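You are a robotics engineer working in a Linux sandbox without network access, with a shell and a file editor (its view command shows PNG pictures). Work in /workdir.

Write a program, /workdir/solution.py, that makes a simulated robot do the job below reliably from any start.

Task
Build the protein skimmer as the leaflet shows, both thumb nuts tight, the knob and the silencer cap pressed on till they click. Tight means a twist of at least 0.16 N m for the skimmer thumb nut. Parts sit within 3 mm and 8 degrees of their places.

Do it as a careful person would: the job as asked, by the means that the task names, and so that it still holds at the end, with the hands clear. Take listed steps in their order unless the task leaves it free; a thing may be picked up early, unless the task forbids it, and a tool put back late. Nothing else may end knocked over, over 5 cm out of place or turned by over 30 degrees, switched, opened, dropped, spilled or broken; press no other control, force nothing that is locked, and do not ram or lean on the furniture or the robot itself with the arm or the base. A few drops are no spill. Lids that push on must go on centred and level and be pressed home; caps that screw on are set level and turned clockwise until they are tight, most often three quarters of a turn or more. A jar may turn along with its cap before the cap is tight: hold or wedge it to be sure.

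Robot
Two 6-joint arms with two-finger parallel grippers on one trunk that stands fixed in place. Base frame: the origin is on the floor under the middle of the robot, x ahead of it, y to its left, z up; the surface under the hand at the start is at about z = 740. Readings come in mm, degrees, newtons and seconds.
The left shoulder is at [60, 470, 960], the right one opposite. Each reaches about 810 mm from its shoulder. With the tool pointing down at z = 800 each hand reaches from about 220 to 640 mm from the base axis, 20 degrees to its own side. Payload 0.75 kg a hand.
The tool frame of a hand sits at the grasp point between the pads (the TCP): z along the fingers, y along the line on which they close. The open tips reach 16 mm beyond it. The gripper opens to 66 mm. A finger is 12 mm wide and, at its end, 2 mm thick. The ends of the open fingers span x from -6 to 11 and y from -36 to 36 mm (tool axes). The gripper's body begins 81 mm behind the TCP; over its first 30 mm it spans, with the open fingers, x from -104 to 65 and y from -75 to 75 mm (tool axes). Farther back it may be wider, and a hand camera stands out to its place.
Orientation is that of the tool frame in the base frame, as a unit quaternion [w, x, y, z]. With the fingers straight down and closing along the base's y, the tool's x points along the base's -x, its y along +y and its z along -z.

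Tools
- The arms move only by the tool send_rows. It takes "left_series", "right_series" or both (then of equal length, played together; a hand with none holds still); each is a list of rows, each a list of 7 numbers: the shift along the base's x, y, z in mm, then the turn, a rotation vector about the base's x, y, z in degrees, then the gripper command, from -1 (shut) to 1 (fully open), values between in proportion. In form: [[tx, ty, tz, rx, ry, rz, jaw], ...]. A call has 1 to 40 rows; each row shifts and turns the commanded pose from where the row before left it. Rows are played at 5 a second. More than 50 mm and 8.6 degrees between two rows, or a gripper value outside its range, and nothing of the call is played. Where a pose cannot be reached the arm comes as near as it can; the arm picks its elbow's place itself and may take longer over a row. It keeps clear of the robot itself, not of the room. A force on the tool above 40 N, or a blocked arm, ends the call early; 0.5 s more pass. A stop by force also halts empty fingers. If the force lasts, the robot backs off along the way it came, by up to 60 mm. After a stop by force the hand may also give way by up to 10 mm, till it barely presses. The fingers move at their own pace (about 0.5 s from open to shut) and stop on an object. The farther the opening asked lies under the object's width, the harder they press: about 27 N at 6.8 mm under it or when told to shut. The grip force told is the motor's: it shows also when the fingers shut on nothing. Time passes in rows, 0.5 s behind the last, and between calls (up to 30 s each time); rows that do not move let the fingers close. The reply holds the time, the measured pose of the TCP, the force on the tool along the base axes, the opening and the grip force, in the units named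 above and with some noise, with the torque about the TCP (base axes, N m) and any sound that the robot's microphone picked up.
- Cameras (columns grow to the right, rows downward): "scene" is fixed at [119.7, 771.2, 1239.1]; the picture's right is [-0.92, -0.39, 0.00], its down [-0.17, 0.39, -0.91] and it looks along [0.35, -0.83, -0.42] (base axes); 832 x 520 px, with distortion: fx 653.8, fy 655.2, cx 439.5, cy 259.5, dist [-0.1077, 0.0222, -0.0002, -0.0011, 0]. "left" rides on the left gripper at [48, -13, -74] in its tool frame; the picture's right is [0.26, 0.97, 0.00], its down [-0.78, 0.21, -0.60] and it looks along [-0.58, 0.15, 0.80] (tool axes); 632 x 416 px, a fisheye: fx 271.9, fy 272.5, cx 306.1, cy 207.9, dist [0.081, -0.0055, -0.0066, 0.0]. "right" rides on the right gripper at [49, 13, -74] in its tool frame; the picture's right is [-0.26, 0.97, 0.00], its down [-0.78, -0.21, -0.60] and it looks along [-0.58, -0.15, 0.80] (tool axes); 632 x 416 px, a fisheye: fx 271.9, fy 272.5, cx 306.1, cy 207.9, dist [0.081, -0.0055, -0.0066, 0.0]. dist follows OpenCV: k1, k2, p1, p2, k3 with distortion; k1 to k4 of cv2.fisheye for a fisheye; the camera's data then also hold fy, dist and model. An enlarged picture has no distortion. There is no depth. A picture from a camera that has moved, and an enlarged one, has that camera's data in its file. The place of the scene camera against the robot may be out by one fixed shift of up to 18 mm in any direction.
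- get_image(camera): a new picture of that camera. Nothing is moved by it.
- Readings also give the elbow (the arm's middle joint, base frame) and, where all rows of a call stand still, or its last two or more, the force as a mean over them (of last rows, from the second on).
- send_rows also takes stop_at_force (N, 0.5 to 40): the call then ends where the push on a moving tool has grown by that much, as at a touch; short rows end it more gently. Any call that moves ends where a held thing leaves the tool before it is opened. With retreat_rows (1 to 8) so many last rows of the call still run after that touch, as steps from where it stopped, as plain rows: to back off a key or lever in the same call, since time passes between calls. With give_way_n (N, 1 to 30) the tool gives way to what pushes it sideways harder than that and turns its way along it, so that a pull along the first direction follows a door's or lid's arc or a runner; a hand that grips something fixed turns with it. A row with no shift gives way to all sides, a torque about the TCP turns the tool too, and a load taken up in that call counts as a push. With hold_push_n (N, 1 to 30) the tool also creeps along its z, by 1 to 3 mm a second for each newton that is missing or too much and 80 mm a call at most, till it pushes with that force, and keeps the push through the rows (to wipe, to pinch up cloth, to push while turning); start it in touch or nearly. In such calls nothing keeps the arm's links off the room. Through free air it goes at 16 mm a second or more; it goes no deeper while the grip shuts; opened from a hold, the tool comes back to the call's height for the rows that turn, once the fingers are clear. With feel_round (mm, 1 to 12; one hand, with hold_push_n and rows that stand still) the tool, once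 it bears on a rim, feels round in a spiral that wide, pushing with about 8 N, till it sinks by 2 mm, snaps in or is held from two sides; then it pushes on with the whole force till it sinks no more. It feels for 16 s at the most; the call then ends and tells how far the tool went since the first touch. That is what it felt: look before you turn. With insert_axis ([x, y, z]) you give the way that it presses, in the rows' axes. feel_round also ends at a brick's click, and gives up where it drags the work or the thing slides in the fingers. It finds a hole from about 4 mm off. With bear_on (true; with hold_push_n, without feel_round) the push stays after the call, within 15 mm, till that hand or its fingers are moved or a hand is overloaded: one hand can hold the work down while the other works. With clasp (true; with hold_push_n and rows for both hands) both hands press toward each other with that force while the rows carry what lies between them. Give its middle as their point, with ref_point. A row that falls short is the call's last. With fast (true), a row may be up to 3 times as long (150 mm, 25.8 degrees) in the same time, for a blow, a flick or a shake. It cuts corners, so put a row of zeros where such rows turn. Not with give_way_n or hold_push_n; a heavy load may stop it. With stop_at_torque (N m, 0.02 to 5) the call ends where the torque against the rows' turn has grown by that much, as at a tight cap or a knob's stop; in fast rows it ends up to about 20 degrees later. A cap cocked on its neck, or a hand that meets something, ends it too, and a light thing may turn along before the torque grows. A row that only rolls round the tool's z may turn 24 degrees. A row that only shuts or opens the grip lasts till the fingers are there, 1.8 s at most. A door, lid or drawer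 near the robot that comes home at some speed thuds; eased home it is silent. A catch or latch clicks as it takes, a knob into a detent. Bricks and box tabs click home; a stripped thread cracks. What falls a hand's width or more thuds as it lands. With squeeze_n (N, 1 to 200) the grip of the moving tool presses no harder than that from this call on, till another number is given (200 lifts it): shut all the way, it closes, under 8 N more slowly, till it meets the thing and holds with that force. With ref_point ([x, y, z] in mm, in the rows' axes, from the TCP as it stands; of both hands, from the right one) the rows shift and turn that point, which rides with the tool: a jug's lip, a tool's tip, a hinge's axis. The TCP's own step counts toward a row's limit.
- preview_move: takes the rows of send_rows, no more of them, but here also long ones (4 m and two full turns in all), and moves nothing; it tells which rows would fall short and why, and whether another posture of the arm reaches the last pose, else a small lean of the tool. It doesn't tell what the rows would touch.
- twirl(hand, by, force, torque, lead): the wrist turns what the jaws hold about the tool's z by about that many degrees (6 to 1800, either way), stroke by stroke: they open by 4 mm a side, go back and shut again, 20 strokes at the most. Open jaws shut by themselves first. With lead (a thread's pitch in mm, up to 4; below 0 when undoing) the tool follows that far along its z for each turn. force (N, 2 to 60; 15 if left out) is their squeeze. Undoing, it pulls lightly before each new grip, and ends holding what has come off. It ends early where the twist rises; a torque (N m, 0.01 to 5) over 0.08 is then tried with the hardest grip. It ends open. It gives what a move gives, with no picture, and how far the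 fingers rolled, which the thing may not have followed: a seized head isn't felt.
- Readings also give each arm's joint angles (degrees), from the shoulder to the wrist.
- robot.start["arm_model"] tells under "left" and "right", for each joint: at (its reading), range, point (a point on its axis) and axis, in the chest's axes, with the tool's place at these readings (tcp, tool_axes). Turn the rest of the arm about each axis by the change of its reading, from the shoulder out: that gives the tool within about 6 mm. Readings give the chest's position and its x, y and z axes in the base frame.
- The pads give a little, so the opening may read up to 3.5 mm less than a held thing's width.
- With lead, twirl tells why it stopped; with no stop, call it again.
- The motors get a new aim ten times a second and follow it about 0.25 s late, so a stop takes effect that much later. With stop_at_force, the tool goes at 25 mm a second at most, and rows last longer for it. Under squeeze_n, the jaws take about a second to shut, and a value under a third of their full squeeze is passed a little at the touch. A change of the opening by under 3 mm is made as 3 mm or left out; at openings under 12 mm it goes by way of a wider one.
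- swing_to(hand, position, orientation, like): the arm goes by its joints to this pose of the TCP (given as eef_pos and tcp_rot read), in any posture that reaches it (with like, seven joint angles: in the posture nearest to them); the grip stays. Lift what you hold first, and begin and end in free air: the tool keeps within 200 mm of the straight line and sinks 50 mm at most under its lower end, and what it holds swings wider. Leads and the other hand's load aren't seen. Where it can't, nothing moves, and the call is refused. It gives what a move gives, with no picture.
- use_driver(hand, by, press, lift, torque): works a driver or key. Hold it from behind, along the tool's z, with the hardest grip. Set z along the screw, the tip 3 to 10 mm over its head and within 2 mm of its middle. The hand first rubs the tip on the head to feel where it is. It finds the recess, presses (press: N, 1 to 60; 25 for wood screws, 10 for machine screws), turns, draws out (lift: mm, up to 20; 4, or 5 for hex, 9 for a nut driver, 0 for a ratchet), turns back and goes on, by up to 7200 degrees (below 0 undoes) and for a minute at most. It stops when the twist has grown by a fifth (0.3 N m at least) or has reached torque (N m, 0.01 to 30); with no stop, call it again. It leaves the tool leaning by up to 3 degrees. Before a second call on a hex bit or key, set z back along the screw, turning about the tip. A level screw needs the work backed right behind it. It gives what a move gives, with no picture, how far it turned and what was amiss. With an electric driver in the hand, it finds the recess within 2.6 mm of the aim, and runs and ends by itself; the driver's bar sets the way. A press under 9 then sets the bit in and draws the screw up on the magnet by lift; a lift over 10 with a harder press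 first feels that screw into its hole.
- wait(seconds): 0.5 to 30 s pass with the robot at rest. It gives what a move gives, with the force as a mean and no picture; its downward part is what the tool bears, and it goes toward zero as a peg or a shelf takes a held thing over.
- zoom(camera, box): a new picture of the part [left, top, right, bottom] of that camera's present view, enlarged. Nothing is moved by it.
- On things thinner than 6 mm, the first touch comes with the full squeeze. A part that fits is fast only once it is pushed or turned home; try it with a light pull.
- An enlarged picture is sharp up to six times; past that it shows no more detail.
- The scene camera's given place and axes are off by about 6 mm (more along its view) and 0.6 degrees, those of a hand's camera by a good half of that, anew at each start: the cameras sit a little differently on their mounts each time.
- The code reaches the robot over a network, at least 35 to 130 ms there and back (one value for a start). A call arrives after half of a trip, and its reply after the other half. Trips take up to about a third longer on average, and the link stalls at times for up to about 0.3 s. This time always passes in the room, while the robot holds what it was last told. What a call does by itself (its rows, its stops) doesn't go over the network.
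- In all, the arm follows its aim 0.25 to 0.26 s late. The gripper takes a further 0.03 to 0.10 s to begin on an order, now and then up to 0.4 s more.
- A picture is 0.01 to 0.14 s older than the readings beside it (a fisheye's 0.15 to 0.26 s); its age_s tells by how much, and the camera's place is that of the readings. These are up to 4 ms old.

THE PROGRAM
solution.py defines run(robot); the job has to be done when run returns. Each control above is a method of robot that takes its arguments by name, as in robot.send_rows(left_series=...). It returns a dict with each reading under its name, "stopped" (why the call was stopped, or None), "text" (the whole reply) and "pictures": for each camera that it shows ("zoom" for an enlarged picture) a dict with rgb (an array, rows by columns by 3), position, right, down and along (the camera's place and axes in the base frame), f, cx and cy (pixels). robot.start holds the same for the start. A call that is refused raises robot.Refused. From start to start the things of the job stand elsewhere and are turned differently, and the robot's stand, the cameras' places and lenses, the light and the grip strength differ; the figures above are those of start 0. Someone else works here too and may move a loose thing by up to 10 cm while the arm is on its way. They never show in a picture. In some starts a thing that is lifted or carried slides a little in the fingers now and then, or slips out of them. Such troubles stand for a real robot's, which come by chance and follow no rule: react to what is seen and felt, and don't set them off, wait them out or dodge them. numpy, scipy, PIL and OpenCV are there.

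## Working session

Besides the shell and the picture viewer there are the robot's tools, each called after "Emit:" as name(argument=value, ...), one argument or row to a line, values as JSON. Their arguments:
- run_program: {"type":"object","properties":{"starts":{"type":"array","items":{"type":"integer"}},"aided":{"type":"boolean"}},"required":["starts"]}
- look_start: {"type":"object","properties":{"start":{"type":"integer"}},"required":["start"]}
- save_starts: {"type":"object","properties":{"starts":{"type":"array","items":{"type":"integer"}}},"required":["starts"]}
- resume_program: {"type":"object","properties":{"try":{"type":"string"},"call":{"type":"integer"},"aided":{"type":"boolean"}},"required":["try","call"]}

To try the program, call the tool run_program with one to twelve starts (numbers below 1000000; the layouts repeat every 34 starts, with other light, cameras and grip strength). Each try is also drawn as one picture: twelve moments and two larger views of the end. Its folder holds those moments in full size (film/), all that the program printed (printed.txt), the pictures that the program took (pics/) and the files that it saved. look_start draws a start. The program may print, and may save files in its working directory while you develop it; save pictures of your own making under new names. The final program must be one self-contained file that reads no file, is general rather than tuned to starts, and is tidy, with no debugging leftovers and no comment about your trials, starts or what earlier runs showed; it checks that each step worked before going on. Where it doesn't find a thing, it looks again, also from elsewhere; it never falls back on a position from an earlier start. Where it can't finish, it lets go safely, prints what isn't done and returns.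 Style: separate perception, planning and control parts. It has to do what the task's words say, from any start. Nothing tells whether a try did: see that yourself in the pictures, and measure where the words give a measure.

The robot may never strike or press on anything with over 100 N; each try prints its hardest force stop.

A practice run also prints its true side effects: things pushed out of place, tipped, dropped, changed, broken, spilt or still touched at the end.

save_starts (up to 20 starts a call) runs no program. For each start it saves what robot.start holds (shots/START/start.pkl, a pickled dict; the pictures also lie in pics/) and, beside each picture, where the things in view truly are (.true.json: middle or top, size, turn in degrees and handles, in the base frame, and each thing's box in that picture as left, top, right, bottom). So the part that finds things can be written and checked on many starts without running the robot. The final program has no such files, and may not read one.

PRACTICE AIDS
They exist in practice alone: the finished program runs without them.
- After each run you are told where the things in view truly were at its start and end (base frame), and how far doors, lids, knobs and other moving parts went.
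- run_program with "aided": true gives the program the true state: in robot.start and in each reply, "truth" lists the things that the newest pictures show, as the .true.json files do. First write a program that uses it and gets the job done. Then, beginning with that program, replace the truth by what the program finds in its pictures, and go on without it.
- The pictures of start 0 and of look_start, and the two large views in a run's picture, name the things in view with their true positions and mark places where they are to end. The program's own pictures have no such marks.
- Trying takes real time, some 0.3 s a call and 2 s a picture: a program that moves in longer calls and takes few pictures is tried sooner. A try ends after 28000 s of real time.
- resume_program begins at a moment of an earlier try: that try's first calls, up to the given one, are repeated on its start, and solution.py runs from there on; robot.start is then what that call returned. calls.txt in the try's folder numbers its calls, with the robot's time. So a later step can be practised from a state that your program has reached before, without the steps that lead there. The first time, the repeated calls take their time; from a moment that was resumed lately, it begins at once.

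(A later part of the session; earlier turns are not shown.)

```bash
cd /workdir; cat src/j_work.py
```

```text
# ======================================================================
# Control: taking parts, fitting them and pressing them home
# ======================================================================

HOVER, PECKS = 14.0, 14
VAR = [0.5, 0]  #D
STROKE, TIGHT = 156 * DEG, 0.18


def misfit(part, goal):
    """How far a part is from a pose: sideways and upward in mm, and its tilt in degrees."""
    offset = apply(inv(goal), part.T[:3, 3])
    turn = 0 if part.round else abs(wrap(yaw_of(part.T) - yaw_of(goal)))
    return norm(offset[:2]) + 50 * turn, offset[2], angle_between(part.T[:3, 2], goal[:3, 2]) / DEG


def lodged(part, seat, step):
    """Whether a part lies so deep all round that it must be in its last gate."""
    level, height, tilt = misfit(part, seat)
    return level < 6 and -5 < height + part.radius * math.sin(tilt * DEG) < step.gates[-1] - FINISHES[step.finish].hold


def grips(arm, thing):
    """Whether the fingers stand as far apart as they do on a part."""
    width = GRIPS[thing.kind].width
    return max(width - (12 if thing.kind == "foam" else 4.5), 1.5) < arm.width < width + 1.5


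def round_about(T):
    """Poses that the tool passes when it rolls once round."""
    return [spun(T, angle) for angle in SPINS[::9]]


def turn_path(arm, centre, angle):
    """Joint angles that take the tool clockwise round an upright axis."""
    axis, angles = pose(centre), np.linspace(0, angle, int(angle / (8 * DEG)) + 2)[1:]
    path = [arm.solve(spun(axis, -a) @ inv(axis) @ arm.T, limits=False) for a in angles]
    if any(q is None for q in path):
        raise Trouble(f"the {arm.side} arm cannot reach round the nut")
    return path


def tool_for(thing, T, up=0.0):
    """Where the tool must be for the part that it holds to stand at a pose."""
    return raised(T, up) @ inv(thing.frame.local)


class Insertion:
    """A held part finds its way through the gates of its seat."""

    def __init__(self, world, step):
        self.world, self.step, self.finish = world, step, FINISHES[step.finish]
        self.part, self.host = world.things[step.part], world.things[step.host]
        self.arm = world.holder(self.part)
        self.spin = self.part.round * (yaw_of(self.part.goal) - yaw_of(self.host.T))
        self.cameras = [world.eyes[self.arm]]

    @property
    def seat(self):
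        return self.host.T @ pose(self.step.seat, rot_z(self.spin))

    def tool(self, up, aside=(0, 0)):
        return tool_for(self.part, self.seat @ pose([*aside, up]))

    def poses(self):
        """Poses of the tool for which the other arm must leave room."""
        if self.step.finish == "screw":
            return round_about(self.tool(0))
        return [self.tool(self.step.gates[0] - 3 if self.step.finish == "slip on" else 0)]

    def offset(self):
        return apply(inv(self.seat), self.part.T[:3, 3])

    def measure(self, gate, slip):
        self.world.slipped(self.arm, self.part, slip)
        self.world.jostle(self.host, 1)
        self.world.measure(self.cameras, self.part, self.host, apply(self.seat, gate * EZ))
        log('  measured', self.offset(), 'tilt %.1f' % misfit(self.part, self.seat)[2], 'F', self.arm.force)  #D

    def peck(self, gate, aside):
        """Comes down on the opening once; gives where the part landed."""
        arm, seal = self.arm, self.step.finish == "slip on"
        arm.move(self.tool(gate + 4, aside), 4)
        arm.settle(self.tool(gate + 2.5, aside), 0.8, 2, 3)
        log('  aligned', aside, self.offset())  #D
        arm.move(self.tool(gate - 1.5, aside), 1.3)
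        landed = self.offset()[:2]
        log('  landed', self.offset(), arm.force)  #D
        for push in (1, 3 if seal else 6):
            if (seal or self.offset()[2] > gate - self.finish.depth) and norm(self.offset()[:2] - aside) < 2:
                arm.move(self.tool(self.offset()[2] - 2, aside), 1.0, push=push)
                log('  pushed', push, self.offset(), arm.force)  #D
        return landed

    def inside(self, gate, landed, count):
        """Whether the part is in a gate after so many pecks; it is measured if it has sunk, and now and then besides."""
        if self.offset()[2] < gate - self.finish.depth or count % 2:
            self.measure(gate, 0.8)
        level, height, tilt = misfit(self.part, self.seat)
        return level < self.finish.leeway and tilt < 1.2 * self.finish.leeway + 1 and height < gate - self.finish.depth

    def reach(self):
        return self.finish.leeway - 0.3

    def enter(self, gate):
        """Pecks where the opening most likely is, till the part is in it."""
        places = lattice(*[np.arange(-3, 3.1, 0.25)] * 2)
        places = places[np.linalg.norm(places, axis=1) < self.reach()]
        belief, drift = np.exp(-(places ** 2).sum(1) / 1.3), np.zeros(2)
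        for count in range(PECKS):
            aside = places[belief.argmax()] - drift
            landed = self.peck(gate, aside)
            if self.inside(gate, landed, count):
                return
            if self.offset()[2] > gate - self.finish.depth:
                belief *= 1 - 0.8 * np.exp(-((places - landed) ** 2).sum(1) / 1.3)
            drift += (np.clip(landed - aside, -2, 2) - drift) / min(count + 2, 4)
        raise Trouble(f"the {self.part.name} does not go in")


class InsertionOnLooseTube(Insertion):
    """A loose tube tilts under a seal that rests on its rim, so only pictures tell whether the two are in line."""

    def reach(self):
        return 0.1

    def inside(self, gate, landed, count):
        tube, upright = self.host.frame, self.host.frame.local[:3, :3]
        if norm(landed) > 1.3 + 0.07 * count and count % 3 < 2:
            return False
        self.world.estimate.loosen(tube, spreads(tilt=0.7))
        self.measure(gate, 0.8)
        level, height, tilt = misfit(self.part, self.seat)
        log('  tube', twist_between(pose((0, 0, 36), upright), tube.local) / U6, 'level %.2f' % level)  #D
        self.world.estimate.put(tube, tube.parent, pose(tube.local[:3, 3], upright), spreads(0.25, 0.15, 0.15, 0))
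        return level < 0.75 + 0.05 * count and height < gate + 0.3 and tilt < 4 + 0.3 * count


def insertion(world, step):
    return (InsertionOnLooseTube if step.loose_host else Insertion)(world, step)


class Hands:
    def __init__(self, world, planner):
        self.world, self.planner, self.estimate = world, planner, world.estimate

    def go(self, arm, q):
        """Goes to a posture, if there is a free way."""
        stations = None if q is None else self.planner.way(arm, q)
        if stations is not None:
            arm.swing(*stations)
        return stations is not None

    def go_home(self, arm):
        """Sends an arm home, after the other one if that bars its way."""
        other = self.world.other(arm)
        if not (self.go(arm, home_posture(arm)) or self.go(other, home_posture(other)) and self.go(arm, home_posture(arm))):
            raise Trouble(f"the {arm.side} arm finds no free way back")

    def travel(self, arm, T, *later):
        """Goes to a pose, first sending the other arm home if it is in the way there or at some later poses."""
        q = arm.solve(T, limits=False)
        if q is None or np.any(np.abs(q) > JOINT_ENDS):
            raise Trouble(f"the {arm.side} arm cannot reach there")
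        if self.planner.crowded(arm, [T, *later]) or not self.go(arm, q):
            self.go_home(self.world.other(arm))
            if not self.go(arm, q):
                raise Trouble(f"the {arm.side} arm finds no free way")

    def watch(self, arm, point, radius, *poses):
        """The cameras for work at a point, after the free hand has gone where it sees that point."""
        other = self.world.other(arm)
        postures = [q for q in (arm.angles, *(arm.solve(T, limits=False) for T in poses)) if q is not None]
        other.opening = Arm.OPEN
        for q in self.planner.viewpoints(other, point, postures, hidden_by=arm.bodies(arm.angles, arm.width), radius=radius)[:3]:
            if self.go(other, q):
                return [self.world.eyes[arm], self.world.eyes[other]]
        if not self.go(other, home_posture(other)) and self.planner.crowded(arm, poses):
            raise Trouble(f"the {other.side} arm is in the way")
        return [self.world.eyes[arm]]

    def back_off(self, arm):
        """Lifts a hand, with what it holds, straight up till it is above all that stands near."""
        held = self.world.held_by(arm)
        arm.relax()
        if not held and arm.width > arm.opening + 2:
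            arm.grip(min(arm.width + 10, Arm.OPEN))
        lowest = min([apply(arm.T, PADS)] + [thing.T[:3, 3] for thing in held], key=lambda point: point[2])
        near = Obstacles.of_things(self.planner.standing()).near(lowest, 45).points
        rise = max(near[:, 2].max(initial=TABLE_Z + 40) + 20 - lowest[2], 10)
        arm.follow(climb(arm.angles, forward(arm.angles)[2, 3] + rise, 8))

    def pick(self, thing, carry):
        arm, grip = carry.arm, GRIPS[thing.kind]
        log('pick', thing.name, arm.side, 'lean %.0f cost %.1f' % (math.degrees(math.atan2(-carry.grasp[2, 0], -carry.grasp[2, 2])), carry.cost))  #D
        self.reach(arm, thing, carry.grasp, open_width(thing))
        self.take_hold(arm, thing, carry.goal)
        arm.move(raised(arm.T, grip.lift), 7)

    def take_hold(self, arm, thing, goal):
        self.close_on(arm, thing)
        thing.goal = goal
        self.estimate.attach(thing.frame, arm.tool)
        self.estimate.loosen(thing.frame, spreads(0.8, 0.5, 1.5, 1.5), arm.T @ pose(PADS))
        arm.load = GRIPS[thing.kind].weight

    def close_on(self, arm, thing):
        arm.squeeze(GRIPS[thing.kind].force)
        log('  width', arm.width)  #D
        if not grips(arm, thing):
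            arm.grip(min(max(open_width(thing), arm.width + 10), Arm.OPEN))
            raise Trouble(f"the {thing.name} is not between the fingers")

    def reach(self, arm, thing, G, opening):
        """Makes sure from above that a part is where it should be, and lowers the fingers to a pose in its axes."""
        above = approach_height(thing, G)
        arm.opening = max(opening, 45)
        self.travel(arm, thing.T @ raised(G, above), thing.T @ G)
        self.world.jostle(thing, 5)
        if not self.world.look(self.world.eyes[arm], thing):
            raise Trouble(f"the {thing.name} is not where it was")
        arm.opening = opening
        arm.move(thing.T @ raised(G, above - 17), 6)
        arm.settle(thing.T @ raised(G, above - 17), 1.5, 3)
        arm.move(thing.T @ G, 8)
        arm.settle(thing.T @ G, 0.7, 0.4 if GRIPS[thing.kind].wall else 0.8)
        log('  at', twist_between(thing.T @ G, arm.T) / U6)  #D
        if norm(twist_between(thing.T @ G, arm.T)[:3]) > 3:
            raise Trouble(f"the fingers met something at the {thing.name}")

    def feel_held(self, arm, thing, slip):
        self.world.slipped(arm, thing, slip)
        if not grips(arm, thing):
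            raise Trouble(f"the {thing.name} has left the fingers")

    def measure_held(self, arm, thing, slip):
        self.feel_held(arm, thing, slip)
        if not self.world.look(self.world.eyes[arm], thing, least=0.2 if thing.glassy else 0.3):
            raise Trouble(f"the {thing.name} is not seen in the fingers")

    def set_down(self, thing, by_feel=False):
        """Stands the held part on the table; if the base has swung in the fingers, the table lays it flat again."""
        arm, goal = self.world.holder(thing), thing.goal
        check = self.feel_held if by_feel or thing.kind == "base" else self.measure_held
        check(arm, thing, 1)
        self.travel(arm, tool_for(thing, goal, 25), tool_for(thing, goal))
        check(arm, thing, 1.5)
        arm.move(tool_for(thing, goal, 4), 8)
        arm.move(tool_for(thing, goal, -1), 2)
        self.release(arm, thing)
        self.estimate.put(thing.frame, None, pose([*thing.T[:2, 3], goal[2, 3]], rot_z(yaw_of(thing.T))),
                          thing.standing_spread(3))
        if not self.world.look(self.world.eyes[arm], thing):
            raise Trouble(f"the {thing.name} does not stand where it was set down")

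    def release(self, arm, thing, onto=None):
        """Opens the fingers, and rises straight over where they held a part."""
        if arm.push > 3 or arm.load:
            arm.load = 0.0
            arm.relax()
        self.estimate.attach(thing.frame, onto and onto.frame)
        clear = raised(arm.T, max(approach_height(thing, inv(thing.T) @ arm.T), 25))
        arm.grip(open_width(thing))
        arm.move(clear, 8)

    def fit(self, step):
        """Brings the held part to its seat, and lets go of it there."""
        way_in = insertion(self.world, step)
        arm, part, host, tool, first = way_in.arm, way_in.part, way_in.host, way_in.tool, step.gates[0]
        self.measure_held(arm, part, 1)
        self.travel(arm, tool(first + HOVER))
        way_in.cameras = self.watch(arm, apply(way_in.seat, first * EZ), part.radius, *way_in.poses())
        self.world.jostle(host, 3)
        clicks = self.world.clicks()
        try:
            for gate in step.gates:
                self.sink(arm, tool(gate + HOVER), 0, 10, near=5)
                way_in.measure(gate, 1.5 if gate == first else 0.5)
                if VAR[1]: break  #D
                way_in.enter(gate)
            if step.finish == "screw":
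                self.stroke(arm, part.T[:3, 3])
            elif step.finish != "slip on":
                self.sink(arm, tool(0), 0 if part.kind == "foam" else 5, 15)
        except Trouble as trouble:
            log('  in fit:', trouble)  #D
            if not lodged(part, way_in.seat, step):
                raise
        part.secured = step.finish == "set" or (step.finish == "click" and self.world.clicks() > clicks)
        if VAR[1]: arm.move(tool(step.gates[0] + 2), 2); arm.settle(tool(step.gates[0] + 1, VAR[1]), 0.5, 1); VAR[1] = 0  #D
        self.leave(arm, step, way_in.cameras)

    def leave(self, arm, step, cameras):
        """Lets go of a part at its seat, and measures how it has come to rest."""
        part, host = self.world.things[step.part], self.world.things[step.host]
        self.release(arm, part, host)
        part.pushes = 0
        if step.finish == "slip on":
            self.estimate.put(part.frame, host.frame, raised(pose(step.seat), step.gates[0] - 2), spreads(0.7, 2, 5, 0))
        self.world.jostle(part, 6)
        self.world.measure(cameras, part, host, apply(host.T, step.seat))
        log('FITTED', part.name, apply(inv(host.T @ pose(step.seat)), part.T[:3, 3]), 'tilt %.1f' % misfit(part, host.T)[2], part.secured)  #D

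    def straighten(self, step):
        """Takes hold of a seal that hangs askew on the rim and turns it level there; lifted, it could take its host along."""
        part, host = self.world.things[step.part], self.world.things[step.host]

        def level():
            goal = raised(host.T @ pose(step.seat), step.gates[0] + (1 if step.loose_host else -1.5))
            return pose(goal[:3, 3], turn_onto(part.T[:3, 2], goal[:3, 2]) @ part.T[:3, :3])

        _, arm, G, _ = self.planner.carry(part, part.T, level(), may_spin=False)
        if arm is None:
            raise Trouble(f"no hand can straighten the {part.name}")
        log('straighten', part.name, arm.side)  #D
        self.travel(arm, part.T @ raised(G, approach_height(part, G)), part.T @ G, level() @ G)
        cameras = self.watch(arm, part.T[:3, 3], part.radius, part.T @ G, level() @ G, raised(level() @ G, 25))
        self.reach(arm, part, G, open_width(part))
        self.take_hold(arm, part, level())
        pulled = shifted(level(), 1.5 * unit((apply(arm.T, PADS) - part.T[:3, 3]) * [1, 1, 0]))
        start, twist = part.T, twist_between(part.T, pulled)
        poses = [tool_for(part, nudged(start, twist * share)) for share in np.linspace(0, 1, 9)]
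        arm.follow([q for A, B in zip(poses, poses[1:]) for q in arm.straight(A, B, 3)])
        log('  levelled', apply(inv(host.T @ pose(step.seat)), part.T[:3, 3]), arm.force)  #D
        if step.loose_host:
            way_in = insertion(self.world, step)
            way_in.cameras = cameras
            way_in.measure(step.gates[0], 2)
            way_in.enter(step.gates[0])
        else:
            arm.move(raised(poses[-1], -1), 1.0, push=2)
        self.leave(arm, step, cameras)

    def sink(self, arm, T, least, most, near=0.7):
        """Goes down to a pose, pushing harder while it is held back, and ends with the least force or with a click."""
        push, stride, drift, clicks = 0.0, 6.0, np.zeros(2), self.world.clicks()
        for _ in range(40):
            left = arm.T[2, 3] - T[2, 3]
            if self.world.clicks() > clicks or push > most or (left < near + arm.push / 15 and arm.push >= least) or left < -3:
                break
            step = np.clip(left, 0.8, stride)
            arm.move(shifted(T, [*-drift, left - step]), min(2.6, step / 2), push=push)
            drift = np.clip(0.8 * drift + 0.4 * (arm.T - T)[:2, 3], -1.5, 1.5)
            log('  sink', push, arm.T[:3, 3] - T[:3, 3], arm.force)  #D
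            if left < 1.5 or arm.T[2, 3] - T[2, 3] > left - 0.5 * step:
                push, stride = push + 5, 2.0
            else:
                stride = min(2 * stride, 4 if push else 10)
        if arm.push:
            arm.relax()

    def push(self, step):
        """Pushes a part down to its seat with the fingertips."""
        part, host = self.world.things[step.part], self.world.things[step.host]
        seat = pose(step.seat, rot_z(yaw_of(part.T) - yaw_of(host.T)))
        _, arm, G, _ = self.planner.push(part, host.T @ seat)
        if arm is None:
            raise Trouble(f"no hand can push the {part.name}")
        proud = misfit(part, host.T @ seat)[1]
        log('push', part.name, arm.side, 'lean %.0f' % math.degrees(math.atan2(-G[2, 0], -G[2, 2])))  #D
        arm.opening = touch_width(part)
        self.travel(arm, raised(host.T @ seat @ G, proud + 22), host.T @ seat @ G)
        cameras = self.watch(arm, part.T[:3, 3], part.radius, host.T @ seat @ G)
        arm.move(raised(host.T @ seat @ G, proud + 5), 6)
        self.world.measure(cameras, part, host, part.T[:3, 3])
        astray = apply(part.T, part.height * EZ) - apply(host.T @ seat, part.height * EZ)
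        aim = shifted(host.T @ seat @ G, np.clip(astray * [1, 1, 0] * (1 + part.pushes % 3) / 2, -1.5, 1.5))
        arm.settle(raised(aim, proud + 2.5), 0.4, 1)
        clicks, (least, most) = self.world.clicks(), FINISHES[step.finish].forces
        try:
            self.sink(arm, aim, min(least + 5 * part.pushes, most), most)
        except Stopped as stop:
            log('  in push:', stop)  #D
            arm.relax()
        pushed_to = (arm.T @ inv(G))[2, 3] - (host.T @ seat)[2, 3]
        part.secured |= self.world.clicks() > clicks if step.finish == "click" else abs(pushed_to) < 3
        part.pushes += 1
        self.estimate.put(part.frame, host.frame, raised(seat, pushed_to), spreads(0.5, 1.5, min(2, 60 / part.height), 0))
        arm.move(raised(host.T @ seat @ G, proud + 24), 8)
        self.world.jostle(part, 5)
        self.world.measure(cameras, part, host, part.T[:3, 3])
        log('PUSHED', part.name, apply(inv(host.T @ seat), part.T[:3, 3]), 'tilt %.1f' % misfit(part, host.T @ seat)[2], part.secured, 'to %.1f' % pushed_to)  #D

    def stroke(self, arm, stud):
        """Turns a held nut clockwise as far as the wrist goes; gives False if a rising twist stopped it."""
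        try:
            arm.follow(turn_path(arm, stud, max(STROKE - arm.angles[5], 0)), push=2, stop_at_torque=0.14)
        except Stopped:
            return False
        return True

    def screw(self, step):
        """Runs a nut down its stud, stroke by stroke, and twists it tight."""
        nut, base = self.world.things[step.part], self.world.things[step.host]

        def first_grasp(arm):
            return pose(nut.T[:3, 3]) @ grasp(nut, arm.azimuth(nut.T[:3, 3]) + STROKE, 0)

        def grip_anew():
            """Lets go, measures the nut and takes it with the wrist turned back; gives its height over the seat."""
            arm.grip(open_width(nut))
            arm.relax()
            self.estimate.loosen(nut.frame, spreads(0, 1))
            self.world.jostle(base, 10)
            self.world.measure(cameras, nut, base, nut.T[:3, 3])
            log('  nut', nut.frame.local[:3, 3], base.T[:2, 3], '%.1f' % (yaw_of(base.T) / DEG), np.array(idle))  #D
            arm.swing(arm.solve(first_grasp(arm), limits=False))
            arm.settle(first_grasp(arm), 0.7, 0.8)
            self.close_on(arm, nut)
            return misfit(nut, base.T @ pose(step.seat))[1]

        arm = min(self.world.arms, key=lambda arm: posture_cost(arm.solve(raised(first_grasp(arm), 30))))
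        log('screw', nut.name, arm.side)  #D
        arm.opening = open_width(nut)
        self.travel(arm, raised(first_grasp(arm), 30), *round_about(first_grasp(arm)))
        cameras = self.watch(arm, nut.T[:3, 3], nut.radius, *round_about(first_grasp(arm)))
        arm.follow(turn_path(arm, nut.T[:3, 3], 30 * DEG))
        idle = [arm.torque[2]]
        self.reach(arm, nut, inv(nut.T) @ first_grasp(arm), open_width(nut))
        self.close_on(arm, nut)
        for _ in range(12):
            free = self.stroke(arm, nut.T[:3, 3])
            idle += [arm.torque[2]] * free
            if grip_anew() < 2 and not free:
                twists = []
                while len(twists) < 4 and sum(twist > TIGHT for twist in twists) < 2:
                    arm.follow(turn_path(arm, nut.T[:3, 3], 15 * DEG), push=3)
                    twists.append(arm.torque[2] - np.median(idle))
                log('  twists', np.array(twists), arm.width)  #D
                nut.secured = max(twists) > TIGHT
            if nut.secured:
                break
        self.release(arm, nut, base)
        self.world.jostle(base, 10)
        self.world.measure(cameras, nut, base, nut.T[:3, 3])
```

```bash
cd /workdir; cat src/h_plan.py
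```

```text
# ======================================================================
# Planning: clearance, ways through the air, grasps and places
# ======================================================================

SPINS = np.radians(np.arange(0, 360, 5))
LEANS = np.radians([0, 7, -10, 14, 21, -20, 28, -28, 34, -35, 39, 44, 48, 52])


def beyond(value, limit, scale):
    """A cost that grows with the square of how far a value lies past a limit."""
    return max((value - limit) / scale, 0.0) ** 2


class Obstacles:
    """Points to keep clear of."""

    def __init__(self, clouds):
        self.points = np.vstack([np.zeros((0, 3)), *clouds])

    @classmethod
    def of_things(cls, placed):
        return cls(apply(T, cloud(thing.kind)) for thing, T in placed)

    @classmethod
    def of_arm(cls, arm, *postures):
        return cls(apply(T, surface(solids, 22.0)) for q in postures for solids, T in arm.bodies(q))

    def near(self, point, radius):
        return Obstacles([self.points[np.linalg.norm(self.points[:, :2] - point[:2], axis=1) < radius]])

    def gap(self, solids, T, enough):
        """The distance to some solids at a pose, if it is less than enough."""
        lowest = apply(T, bounds(solids))[:, 2].min()
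        x, y, z = points = apply(inv(T), self.points[self.points[:, 2] > lowest - enough]).T.copy()
        for solid in solids:
            low, high = solid.low - max(enough, 0), solid.high + max(enough, 0)
            near = (z > low[2]) & (z < high[2]) & (x > low[0]) & (x < high[0]) & (y > low[1]) & (y < high[1])
            if near.any():
                enough = min(enough, solid.distance(points[:, near].T).min())
        return enough


def height_over_table(solids, T):
    """How far blocks stay from the table, and from the platform that the arms stand on."""
    x, _, z = apply(T, np.vstack([solid.corners for solid in solids])).T
    return np.minimum(z - TABLE_Z, np.maximum(x - PLATFORM_X, z - PLATFORM_Z)).min()


def posture_cost(q):
    """Low where the elbow is bent, the wrist is far from straight and no joint is near its end."""
    if q is None:
        return math.inf
    _, _, elbow, twist, pitch, roll = q / DEG
    return beyond(elbow, 52, -18) + beyond(pitch, 35, -14) + (twist / 75) ** 2 + 0.5 * (roll / 150) ** 4


def grasp(thing, spin, lean, side=1):
    """The tool's pose in a part's axes."""
    grip, R = GRIPS[thing.kind], tool_axes(spin, lean)
    return pose([*grip.centre, grip.height] + side * grip.wall * R[:, 1] - R @ PADS, R)


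def touch(thing, spin, lean):
    """The tool's pose in a part's axes with the fingertips resting on its top."""
    R = tool_axes(spin, lean)
    return pose(thing.height * EZ - R @ (PADS + [5 * np.sign(lean), 0, 2]), R)


def touch_width(thing):
    return 2 * thing.rim - GRIPS[thing.kind].tuck


def open_width(thing):
    return min(GRIPS[thing.kind].width + 12, Arm.OPEN)


def approach_height(thing, G):
    """How far the tool must rise from a grasp till the fingertips are well above the part."""
    return thing.height - apply(G, PADS)[2] + 24


def home_posture(arm):
    return arm.solve(pose([250, 380 * arm.sign, 1030], tool_axes(-0.4 * arm.sign)))


class Carry(NamedTuple):
    """An arm takes a part by a grasp and sets it at a pose."""
    cost: float = math.inf
    arm: Arm = None
    grasp: np.ndarray = None
    goal: np.ndarray = None


class Planner:
    def __init__(self, world):
        self.world = world
        self.reserved = []

    def standing(self, *but):
        """The things that stand in the room, with their poses."""
        return [(thing, thing.T) for thing in self.world.located()
                if thing not in but and not any(thing.frame.hangs_on(arm.tool) for arm in self.world.arms)]

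    def way(self, arm, goal):
        """Joint angles to pass on the lowest free way to a posture, or None."""
        things = Obstacles.of_things(self.standing())
        other = self.world.other(arm)
        neighbour = Obstacles.of_arm(other, other.angles)
        held = self.world.held_by(arm)

        def gap(q):
            bodies = arm.bodies(q, max(arm.opening, arm.width))
            floor = height_over_table(*bodies[0]) + 8
            for thing in held:
                bodies.append((thing.solids, arm.pose_at(q) @ thing.frame.local))
                floor = min(floor, apply(bodies[-1][1], thing.corners)[:, 2].min() - TABLE_Z + 8)
            return min(floor, *(min(things.gap(*body, 22), neighbour.gap(*body, 50) - 28) for body in bodies))

        def free(stations, margin):
            for a, b in zip([start, *stations], stations):
                for share in np.linspace(0, 1, int(np.abs(b - a) @ [520, 350, 250, 200, 200, 110] / 18) + 2)[1:]:
                    q = a + (b - a) * share
                    allowed = min(near - 2 + 0.05 * norm(forward(q)[:3, 3] - point) for point, near in ends)
                    if gap(q) < min(margin, allowed):
                        return False
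            return True

        start = arm.angles
        ends = [(forward(q)[:3, 3], gap(q)) for q in (start, goal)]
        lowest = min(point[2] for point, _ in ends)
        for margin in (20, 12, 6, 2):
            if free([goal], margin):
                return [goal]
            for detour, rise in itertools.product((False, True), range(40, 440, 45)):
                middle = (climb(home_posture(arm), lowest + rise) or [home_posture(arm)])[-1:] * detour
                stations = climb(start, lowest + rise) + middle + climb(goal, lowest + rise)[::-1] + [goal]
                if free(stations, margin):
                    return stations
        return None

    def grasp_costs(self, arm, thing, T, grasps, rise, obstacles, bound, opening=None):
        """For each grasp of a part at a pose, the cost of coming to it from above."""
        hand, tips = HAND_BODY + hand_camera(arm.sign), fingers(opening or open_width(thing))
        itself = Obstacles.of_things([(thing, T)])
        costs = np.full(len(grasps), math.inf)
        for k, G in enumerate(grasps):
            tool = T @ G
            cost = posture_cost(arm.solve(tool))
            if cost >= bound[k] or min(height_over_table(tips, tool) - 1.2, height_over_table(hand, tool) - 6) < 0:
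                continue
            top = max(rise, approach_height(thing, G))
            cost = max(cost, 0.7 * posture_cost(arm.solve(T @ raised(G, top + 8))))
            gap = 14.0
            for up in np.linspace(4, top, 3) if cost < bound[k] else ():
                at = T @ raised(G, up)
                gap = obstacles.gap(tips, at, obstacles.gap(hand, at, gap + 4) - 4)
                if gap < 2.5 or itself.gap(tips, at, 3) < 1.5 or itself.gap(hand, at, 8) < 7:
                    break
            else:
                costs[k] = cost + beyond(gap, 14, -7)
        return costs

    def carry(self, thing, start, goal, rise=0.0, leans=LEANS, bound=math.inf, placed=None, may_spin=True):
        """The best way for one arm to take a part from one pose to another; a round part may spin on the way."""
        everything = Obstacles.of_things(self.standing(thing) if placed is None else placed)
        here, there = (everything.near(T[:3, 3], 260) for T in (start, goal))
        best, lift = Carry(bound), GRIPS[thing.kind].lift
        for lean, arm, side in itertools.product(leans, self.world.arms, (1, -1) if GRIPS[thing.kind].wall else (1,)):
            own = (lean / ((13 if GRIPS[thing.kind].wall else 28) * DEG)) ** 2 + 0.3 * (lean < 0)
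            if own >= best.cost:
                continue
            grasps = [grasp(thing, spin, lean, side) for spin in SPINS]
            heights = np.array([apply(start @ G, PADS)[2] for G in grasps])
            own += heights.max() - heights
            taking = own + self.grasp_costs(arm, thing, start, grasps, lift, here, best.cost - own)
            first = np.full(len(SPINS), taking.argmin()) if thing.round and may_spin else np.arange(len(SPINS))
            if taking.min() >= best.cost:
                continue
            left = np.where(np.isinf(taking[first]), 0, min(best.cost, 1e9) - taking[first])
            total = taking[first] + self.grasp_costs(arm, thing, goal, grasps, rise, there, left)
            k = total.argmin()
            if total[k] < best.cost:
                best = Carry(total[k], arm, grasps[first[k]], spun(goal, SPINS[k] - SPINS[first[k]]))
        return best if best.arm else Carry()

    def push(self, thing, goal):
        """The best way to push a part down to a pose with the fingertips, one of them on its higher side."""
        obstacles, best = Obstacles.of_things(self.standing(thing)).near(goal[:3, 3], 260), Carry()
        for lean, arm in itertools.product(LEANS[:8], self.world.arms):
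            touches = [touch(thing, spin, lean) for spin in SPINS]
            own = (lean / (7 * DEG)) ** 2 + np.array([
                norm(twist_between(arm.T, goal @ G) / spreads(300, 300, 180, 180))
                + (np.cross(thing.T[:3, 2], (goal @ G)[:3, 1])[2] / (3 * DEG)) ** 2 for G in touches])
            costs = own + self.grasp_costs(arm, thing, goal, touches, thing.T[2, 3] - goal[2, 3] + 24, obstacles,
                                           best.cost - own, touch_width(thing) + 5)
            if costs.min() < best.cost:
                best = Carry(costs.min(), arm, touches[costs.argmin()], goal)
        return best

    def crowded(self, arm, poses):
        """Whether the other arm is too near for the tool to go to some poses."""
        other = self.world.other(arm)
        neighbour = Obstacles.of_arm(other, other.angles)
        postures = [arm.solve(T, limits=False) for T in poses]
        return any(neighbour.gap(*body, 45) < 45 for q in postures if q is not None for body in arm.bodies(q))

    def free_places(self, thing):
        """Poses on the table at which a part would stand clear of everything, the handiest first."""
        taken = np.vstack([apply(T, cloud(other.kind))[::3, :2] for other, T in self.standing(thing)])
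        radius = np.linalg.norm(cloud(thing.kind)[:, :2], axis=1).max()
        spots = lattice(np.arange(270, 600, 20), np.arange(-480, 481, 20)).astype(float)
        room = cKDTree(taken).query(spots)[0] - radius
        for other, T in self.reserved:
            room = np.minimum(room, cKDTree(apply(T, cloud(other.kind))[:, :2]).query(spots)[0] - radius - 35)
        reach = np.min([np.linalg.norm(spots - arm.origin[:2], axis=1) for arm in self.world.arms], axis=0)
        cost = np.abs(reach - 470) / 100 + np.linalg.norm(spots - thing.T[:2, 3], axis=1) / 300 + 2 * ramp(room, 50, 10)
        cost[(room < 12) | (self.world.inland(spots) < radius + 20)] = math.inf
        while cost.min() < math.inf:
            spot = spots[cost.argmin()]
            cost[np.linalg.norm(spots - spot, axis=1) < 55] = math.inf
            for turn in (0,) if thing.round else (0, 1, -1, 2):
                yield pose([*spot, TABLE_Z], rot_z(yaw_of(thing.T) + turn * math.pi / 2))

    def aside(self, thing, away_from=None):
        """A carry of a part to a free place."""
        best = Carry()
        places = (T for T in self.free_places(thing) if not away_from or norm((T - away_from.T)[:2, 3]) > 260)
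        for count, place in enumerate(places):
            best = min(best, self.carry(thing, thing.T, place, bound=best.cost), key=lambda carry: carry.cost)
            if best.cost < 1 + 0.5 * count:
                break
        return best

    def hindrance(self, thing):
        """A loose part that keeps the hands from a part and can itself be taken, or None."""
        def taking(part, *without):
            return self.carry(part, part.T, part.T, placed=self.standing(part, *without)).cost

        if taking(thing) < math.inf:
            return None
        apart = {other: norm((T - thing.T)[:2, 3]) for other, T in self.standing(thing) if other.round and not other.frame.parent}
        near = [other for other in apart if apart[other] < 250 and taking(other) < math.inf]
        return min(near, key=lambda other: (taking(thing, other), apart[other]), default=None)

    def unload(self, thing):
        """A free place for a held part, as it is held; or None."""
        arm, G = self.world.holder(thing), inv(thing.frame.local)
        obstacles, grasps = Obstacles.of_things(self.standing()), [pose(rotation=rot_z(spin)) @ G for spin in SPINS]
        for place in self.free_places(thing):
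            costs = self.grasp_costs(arm, thing, place, grasps, 25, obstacles, np.full(len(SPINS), 8))
            if costs.min() < 8:
                return spun(place, SPINS[costs.argmin()])
        return None

    def route(self, thing, goal, rise=0.0, leans=LEANS):
        """The next carry on a part's way to a pose, and whether it arrives; if not, it ends with a new grasp on the table."""
        best = direct = self.carry(thing, thing.T, goal, rise, leans)
        bound = direct.cost - 3 if thing.height < 8 * thing.radius else 0
        for count, place in enumerate(self.free_places(thing)):
            if bound < 1.5 + 0.4 * count:
                break
            second = self.carry(thing, place, goal, rise, leans, bound)
            first = self.carry(thing, thing.T, place, bound=bound - second.cost) if second.arm else second
            if first.arm:
                best, bound = first, first.cost + second.cost
        nearer = self.nearer(thing, goal, bound - 6)
        return (nearer, False) if nearer.arm else (best, best is direct)

    def nearer(self, thing, goal, bound):
        """A carry that brings a part toward the arm on whose side a pose lies."""
        arm, best = min(self.world.arms, key=lambda arm: norm(goal[:3, 3] - arm.origin)), Carry(bound)
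        for place in self.free_places(thing) if bound > 0 else ():
            now, then = (norm((T[:3, 3] - arm.origin)[:2]) for T in (thing.T, place))
            rest = beyond(then, 540, 80)
            if max(then, 540) < now - 40 and rest < best.cost:
                carry = self.carry(thing, thing.T, place, bound=best.cost - rest)
                best = carry._replace(cost=carry.cost + rest) if carry.arm else best
        return best

    def in_the_way(self, T):
        """The things that would stand too near the base at a pose."""
        plate, near = SHAPES["base"][0], []
        for thing, at in self.standing(self.world.things["base"]):
            points = apply(inv(T) @ at, cloud(thing.kind)[::4]) * [1, 1, 0] + 6 * EZ
            roomy = thing.round and thing.kind not in ("pump", "bubble plate", "body tube")
            if thing.frame.parent is None and plate.distance(points).min() < (35 if roomy else 14):
                near.append(thing)
        return near

    def work_place(self):
        """A pose for the base at which both arms reach it well and the nuts can be turned from straight above."""
        base, plate = self.world.things["base"], self.world.things["cone plate"]
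        shoulders = np.array([arm.origin[:2] for arm in self.world.arms])
        poses = [pose([x, y, TABLE_Z], rot_z(yaw)) for x, y, yaw in lattice(range(290, 420, 15), range(-120, 121, 20), SPINS[::6])]
        ranked = []
        for T in [base.T] + poses:
            studs = apply(T, [step.seat for step in LEAFLET if step.finish == "screw"])
            reach = np.linalg.norm(studs[:, None, :2] - shoulders, axis=2)
            if reach.min(1).max() < 565 and self.world.inland(apply(T, base.corners)).min() > 0:
                near = self.in_the_way(T)
                if all(thing.round for thing in near):
                    cost = beyond(reach.mean(0).max(), 530, 35) + beyond(reach.min(1).max(), 520, 30) + len(near)
                    ranked.append((cost, T, near))
        best, bound = None, math.inf
        for count, (cost, T, near) in enumerate(sorted(ranked, key=lambda entry: entry[0])):
            if cost + 0.15 * count >= bound:
                break
            if not np.allclose(T, base.T):
                cost += 1 + 0.5 * min(self.carry(base, base.T, T, placed=self.standing(base, *near)).cost, 30)
            if cost < bound:
                placed = self.standing(base, plate, *near) + [(base, T)]
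                cost += 0.5 * min(self.carry(plate, plate.T, T @ pose((0, -10, 127)), 35, placed=placed).cost, 10)
            if cost < bound:
                best, bound = T, cost
        return best

    def viewpoints(self, arm, point, clear_of=(), distances=(230, 280, 340), hidden_by=(), radius=25.0):
        """Postures from which a hand's camera sees a point from the side, the best first."""
        things = Obstacles.of_things(self.standing())
        other = self.world.other(arm)
        neighbour = Obstacles.of_arm(other, *(clear_of or [other.angles]))
        placed = [(thing.solids, T) for thing, T in self.standing()] + list(hidden_by)
        ranked = []
        for distance, around, elevation in itertools.product(distances, range(-60, 61, 20), (22, 35, 50)):
            q = view_posture(arm, point, distance, arm.azimuth(point) + around * DEG, elevation * DEG)
            if q is None:
                continue
            bodies = arm.bodies(q, Arm.OPEN)
            if height_over_table(*bodies[0]) < 40 or any(things.gap(*body, 25) < 25 or neighbour.gap(*body, 60) < 60
                                                         for body in bodies):
                continue
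            eye = (arm.pose_at(q) @ self.world.eyes[arm].frame.local)[:3, 3]
            targets = point + np.linspace(-radius, radius, 7)[:, None] * unit(np.cross(point - eye, EZ))
            depth = cast_rays([(solids, shifted(T, -eye)) for solids, T in placed], unit(targets - eye))[0]
            cost = 6 * np.mean(depth < distance - radius - 15) + distance / 100 + elevation / 30 + norm(q - arm.angles) / 3
            ranked.append((cost + 0.5 * posture_cost(q) + beyond(eye[0], 200, -70), q))
        return [q for _, q in sorted(ranked, key=lambda entry: entry[0])]


def climb(q, level, step=70):
    """Postures that take the tool straight up to a level over the shoulder, drawing it in where the arm is too short."""
    T, stations = forward(q), []
    rise = level - T[2, 3]
    for up in np.linspace(0, rise, int(rise / step) + 2)[1:] if rise > 5 else ():
        wrist = T[:3, 3] - T[:3, 2] * HAND + up * EZ
        wrist[2] = min(wrist[2], 480)
        wrist[:2] *= min(1, math.sqrt(599 ** 2 - wrist[2] ** 2) / norm(wrist[:2]))
        higher = inverse(pose(wrist + T[:3, 2] * HAND, T[:3, :3]), limits=False)
        higher[5] = q[5] + wrap(higher[5] - q[5])
        stations.append(np.clip(higher, JOINT_LOW, JOINT_HIGH))
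    return stations


def view_posture(arm, point, distance, azimuth, elevation, roll=0.0, squint=0.6):
    """Joint angles at which the hand's camera sees a point, squinting toward the gap between the fingers; or None."""
    sight = rot_z(azimuth) @ rot_y(elevation) @ EX
    R = tool_axes(azimuth, 0, roll)
    R = turn_onto(R @ unit([-squint, 0.27 * squint * arm.sign, 1]), sight) @ R
    return arm.solve(pose(point - sight * distance - R @ [48, -13 * arm.sign, -74], R))


def overlook(arm, point, distance=370.0, around=0.0, roll=0.0):
    """Joint angles at which the hand's camera looks steeply down at a point, or None."""
    views = [(view_posture(arm, point, distance, arm.azimuth(point) + around, elevation * DEG, roll, 0.35), elevation)
             for elevation in range(50, 90, 5)]
    return min(views, key=lambda view: posture_cost(view[0]) + ((view[1] - 68) / 15) ** 2)[0]
```

```bash
cd /workdir; cat src/f_find.py src/e_world.py
```

```text
# ======================================================================
# Perception: finding things anywhere on the table
# ======================================================================

class View:
    """A picture that is kept, with its camera's pose and the part of it that the fingers leave free."""

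    def __init__(self, camera, picture):
        self.picture, self.back = picture, inv(camera.frame.T)
        self.fingers = (fingers(camera.arm.width), self.back @ camera.arm.T, True)
        self.free = np.pad(np.ones(picture.size[::-1] - 6, np.float32), 3)
        self.free = self.without(apply(camera.arm.T, blade.corners) for blade in self.fingers[0][::3])

    def without(self, bodies):
        """The free pixels that none of some bodies covers; each is given by points of the room."""
        free = self.free.copy()
        for points in bodies:
            seen = apply(self.back, points)
            if seen[:, 2].min() > 5:
                hull = cv2.convexHull(self.picture.project(seen).astype(np.int32))
                cv2.polylines(cv2.fillConvexPoly(free, hull, 0), [hull], True, 0, 7)
        return free

    def evidence(self):
        """For each material, how much each pixel looks like a thing made of it; glass shows as thin bluish lines."""
        image = self.picture.level(1.0)
        like = likeness(image)
        evidence = (like + 1 - like[..., TABLE, None]) / 2
        blueness = np.log(image + 0.03) @ np.array([-0.5, -0.5, 1], np.float32)
        lines = cv2.morphologyEx(blueness, cv2.MORPH_TOPHAT, np.ones((21, 21)))
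        evidence[..., GLASS] = ramp(lines, 0.015, 0.07) * ramp(image.min(-1), 0.25, 0.4)
        evidence[..., TABLE] = like[..., TABLE]
        return (255 * evidence).astype(np.uint8)


class Chart:
    """Views laid over one another as a map from above."""

    CELL = 1.5
    CORNER, CELLS = np.array([150.0, -720.0]), (480, 960)

    def __init__(self, world, views):
        self.world, self.views = world, views

    def layer(self, material, height, known=()):
        """The mean evidence for a material at a height over the table, leaving out what known things cover."""
        plane = np.array([[self.CELL, 0, self.CORNER[0]], [0, self.CELL, self.CORNER[1]], [0, 0, TABLE_Z + height], [0, 0, 1]])
        total, count = np.zeros((2, *self.CELLS[::-1]), np.float32)
        bodies = [apply(thing.T, solid.surface(10.0)) for thing in known for solid in thing.solids]
        for view in self.views:
            f, (cx, cy) = view.picture.f, view.picture.centre
            onto = np.array([[f, 0, cx], [0, f, cy], [0, 0, 1]]) @ view.back[:3] @ plane
            free = view.without(bodies)
            for sums, image in ((total, view.evidence[..., material] * free / 255), (count, free)):
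                sums += cv2.warpPerspective(image, onto, self.CELLS, flags=cv2.INTER_LINEAR | cv2.WARP_INVERSE_MAP)
        return total / np.maximum(count, 1)

    def table(self):
        """As much of the table top as has been seen."""
        green = cv2.erode((self.layer(TABLE, 0) > 0.7).astype(np.uint8), np.ones((5, 5)))
        largest = max(cv2.findContours(green, cv2.RETR_EXTERNAL, cv2.CHAIN_APPROX_SIMPLE)[0], key=cv2.contourArea)
        return table_top(cv2.approxPolyDP(cv2.convexHull(largest), 3, True)[:, 0] * self.CELL + self.CORNER)

    def guesses(self, thing, most=4):
        """Poses, clear of all that is located, at which the chart looks most like a thing seen from above."""
        body = thing.solids[0]
        height = body.a[body.a[:, 0] > 0.9 * body.radius, 1].max() if thing.round else body.high[2]
        known = [other for other in self.world.located() if other.kind not in RIDERS or body.material in (WOOD, GLASS)]
        layer = self.layer(body.material, height, known)
        on_table = ramp(cv2.blur(self.layer(TABLE, 0), (31, 31)), 0.2, 0.6) if body.material == GLASS else 1
        half = int(np.linalg.norm(thing.corners[:, :2], axis=1).max() / self.CELL) + 8
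        cells = lattice([height], *[np.arange(-half, half + 1) * self.CELL] * 2)[:, ::-1]
        peaks = []
        for yaw in [0] if thing.round else np.radians(np.arange(0, 360, 6)):
            gap = body.distance(cells @ rot_z(yaw) - EZ).reshape(2 * half + 1, -1)
            inside, around = gap < 0, (gap > 1.5) & (gap < 9)
            match = cv2.filter2D(layer, -1, inside / inside.sum() - around / around.sum()) * on_table
            for _ in range(most):
                _, value, _, cell = cv2.minMaxLoc(match)
                peaks.append((value, pose([*np.multiply(cell, self.CELL) + self.CORNER, TABLE_Z], rot_z(yaw))))
                cv2.circle(match, cell, 20, -1, -1)
        guesses = []
        for value, T in sorted(peaks, key=lambda peak: -peak[0]):
            if value > 0.15 and all(norm(twist_between(T, other) / spreads(30, 30, 60, 60)) > 1 for _, other in guesses):
                guesses.append((value, T))
        return guesses[:most]

    def test(self, solids, T, spread):
        """Fits a shape in the views that show it best; gives how well it suits them, and its mean pose."""
        shown = []
        for view in self.views:
            pixels = view.picture.project(apply(view.back @ T, surface(solids, 12.0)))
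            free = view.free[tuple(pixels[view.picture.contains(pixels)].astype(int).T[::-1])]
            shown.append(free.sum() / len(pixels) + 0.01 * view.picture.f / norm((view.back @ T)[:3, 3]))
        qualities, twists = [], []
        for k in np.argsort(shown)[::-1][:3]:
            if shown[k] > max(0.5, max(shown) - 0.25):
                view = self.views[k]
                axes = both_parts(view.back[:3, :3])
                others = [(thing.solids, view.back @ thing.T, True) for thing in self.world.located()
                          if norm((thing.T - T)[:2, 3]) < 200]
                fit = Fit(view.picture, solids, view.back @ T, axes * spread ** 2 @ axes.T,
                          [(self.world.table, view.back, True), view.fingers, *others]).run()
                qualities.append(fit.quality * (fit.count > 20) + 1e-6)
                twists.append(twist_between(T, inv(view.back) @ fit.T))
        if not qualities:
            return 0.0, T
        return np.mean(qualities), nudged(T, np.average(twists, 0, np.square(qualities)) * (spread > spreads(0, 1, 1, 0)))

    def rests(self, thing, T):
        """Poses, with their spreads, in which a thing may rest at a place: on the table, or on what stands there."""
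        if self.world.inland(T[None, :3, 3])[0] > -15:
            yield T, thing.standing_spread(3)
        if thing.round and not thing.glassy and self.world.thing_under(T[:3, 3], thing.radius - 3):
            for height in (8, 16):
                yield raised(T, height), spreads(3, 2.5, 50 / thing.height, 0)

    def find(self, thing):
        """Locates a thing that stands on the table or on another thing, if the views show it."""
        riders = {self.world.things[name]: at for name, at in RIDERS.get(thing.kind, {}).items()}
        solids = thing.solids + [Lathe(solid.material, solid.a + [0, at[2]], at) for rider, at in riders.items()
                                 for solid in rider.solids]
        best, estimate = 0.47 if thing.glassy else 0.62, self.world.estimate
        found = None
        for match, place in self.guesses(thing):
            for T, spread in self.rests(thing, place):
                quality, T = self.test(solids, T, np.maximum(spread, spreads(2.5, 1, 0.2, 0)))
                log('  guess', thing.name, '%.2f/%.2f' % (quality, match), T[:3, 3], '%.0f' % (yaw_of(T) / DEG))  #D
                if quality + 0.3 * match > best:
                    best, found = quality + 0.3 * match, (T, spread)
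        if found:
            estimate.put(thing.frame, None, *found)
            thing.located = True
            for rider, at in riders.items():
                estimate.put(rider.frame, thing.frame, pose(at), spreads(1.5, 0.2, 0.5, 0))
                rider.located = True


# ======================================================================
# Perception: one estimate of the arms' errors, the cameras and all things
# ======================================================================

def spreads(level=0.0, height=0.0, tilt=0.0, turn=0.0):
    """Standard deviations of a twist, from millimetres and degrees."""
    return np.array([level, level, height, tilt * DEG, tilt * DEG, turn * DEG])


def both_parts(R):
    """A rotation as it acts on twists."""
    return np.kron(np.eye(2), R)


class Frame:
    """A pose in its parent's axes, or in the room's if it has none."""

    def __init__(self, estimate, parent, local, spread):
        self.parent, self.local = parent, local
        self.slot = estimate.add(self, spread)

    @property
    def T(self):
        return pose_of(self.parent) @ self.local

    def hangs_on(self, other):
        return self.parent is not None and (self.parent is other or self.parent.hangs_on(other))

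    def motion(self):
        """The frame's twist in the room for each of its six errors."""
        return both_parts(pose_of(self.parent)[:3, :3])

    def correct(self, change):
        self.local = nudged(self.local, change)


def pose_of(frame):
    return np.eye(4) if frame is None else frame.T


class Joints(Frame):
    """An arm's tool as its joints place it: each joint reads wrong by a fixed angle."""

    def __init__(self, estimate, shoulder):
        super().__init__(estimate, shoulder, np.eye(4), np.radians([0.8, 0.4, 0.4, 2.2, 2.0, 2.6]))
        self.read, self.offsets = np.zeros(6), np.zeros(6)

    @property
    def angles(self):
        return self.read + self.offsets

    def motion(self):
        return super().motion() @ jacobian(self.angles)

    def correct(self, change=0.0):
        self.offsets = self.offsets + change
        self.local = forward(self.angles)


class Estimate:
    """A Kalman filter over frames that hang on one another."""

    def __init__(self):
        self.frames, self.P = [], np.zeros((0, 0))

    def add(self, frame, spread):
        slot = slice(len(self.P), len(self.P) + 6)
        self.P = np.pad(self.P, (0, 6))
        self.P[slot, slot] = np.diag(spread ** 2)
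        self.frames.append(frame)
        return slot

    def sensitivity(self, frame, point):
        H = np.zeros((6, len(self.P)))
        while frame is not None:
            motion = frame.motion()
            motion[:3] += np.cross(motion[3:].T, point - frame.T[:3, 3]).T
            H[:, frame.slot], frame = motion, frame.parent
        return H

    def relative(self, frame, observer):
        """The frame's pose in the observer's axes, and how that depends on all errors."""
        T, back = frame.T, inv(pose_of(observer))
        H = self.sensitivity(frame, T[:3, 3]) - self.sensitivity(observer, T[:3, 3])
        return back @ T, both_parts(back[:3, :3]) @ H

    def expected(self, frame, observer):
        """The frame's pose in the observer's axes, and its covariance."""
        T, H = self.relative(frame, observer)
        return T, H @ self.P @ H.T

    def observe(self, frame, observer, seen, information, pull=0.0):
        """Takes in that the frame lies at a pose in the observer's axes, as surely as the information says."""
        done = np.zeros(len(self.P))
        for _ in range(3):
            T, H = self.relative(frame, observer)
            gain = self.P @ H.T @ np.linalg.inv(np.eye(6) + information @ H @ self.P @ H.T)
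            change = gain @ (pull + information @ (twist_between(T, seen) + H @ done)) - done
            for each in self.frames:
                each.correct(change[each.slot])
            done += change
            if np.abs(change.reshape(-1, 6) / spreads(1, 1, 0.3, 0.3)).max() < 1:
                break
        self.P = self.P - gain @ information @ H @ self.P
        self.P = (self.P + self.P.T) / 2

    def attach(self, frame, parent):
        """From now on the frame moves with another one."""
        frame.local, H = self.relative(frame, parent)
        frame.parent = parent
        self.P[frame.slot] = H @ self.P
        self.P[:, frame.slot] = self.P @ H.T

    def loosen(self, frame, spread, about=None):
        """The frame may have moved: the spread is in the axes and about the origin of a pose, or the frame's own."""
        about = frame.T if about is None else about
        motion = both_parts(about[:3, :3]) * spread
        motion[:3] += np.cross(motion[3:].T, frame.T[:3, 3] - about[:3, 3]).T
        motion = frame.motion().T @ motion
        self.P[frame.slot, frame.slot] += motion @ motion.T

    def fade(self, frame, kept, spread):
        """Forgets part of what is known of a frame that strays round its parent."""
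        frame.local = nudged(np.eye(4), kept * twist_between(np.eye(4), frame.local))
        self.P[frame.slot] *= kept
        self.P[:, frame.slot] *= kept
        self.P[frame.slot, frame.slot] += np.diag(spread ** 2) * (1 - kept ** 2)

    def put(self, frame, parent, local, spread):
        """Forgets where the frame was, and starts anew from a guess."""
        self.fade(frame, 0.0, spread)
        frame.parent, frame.local = parent, local
```

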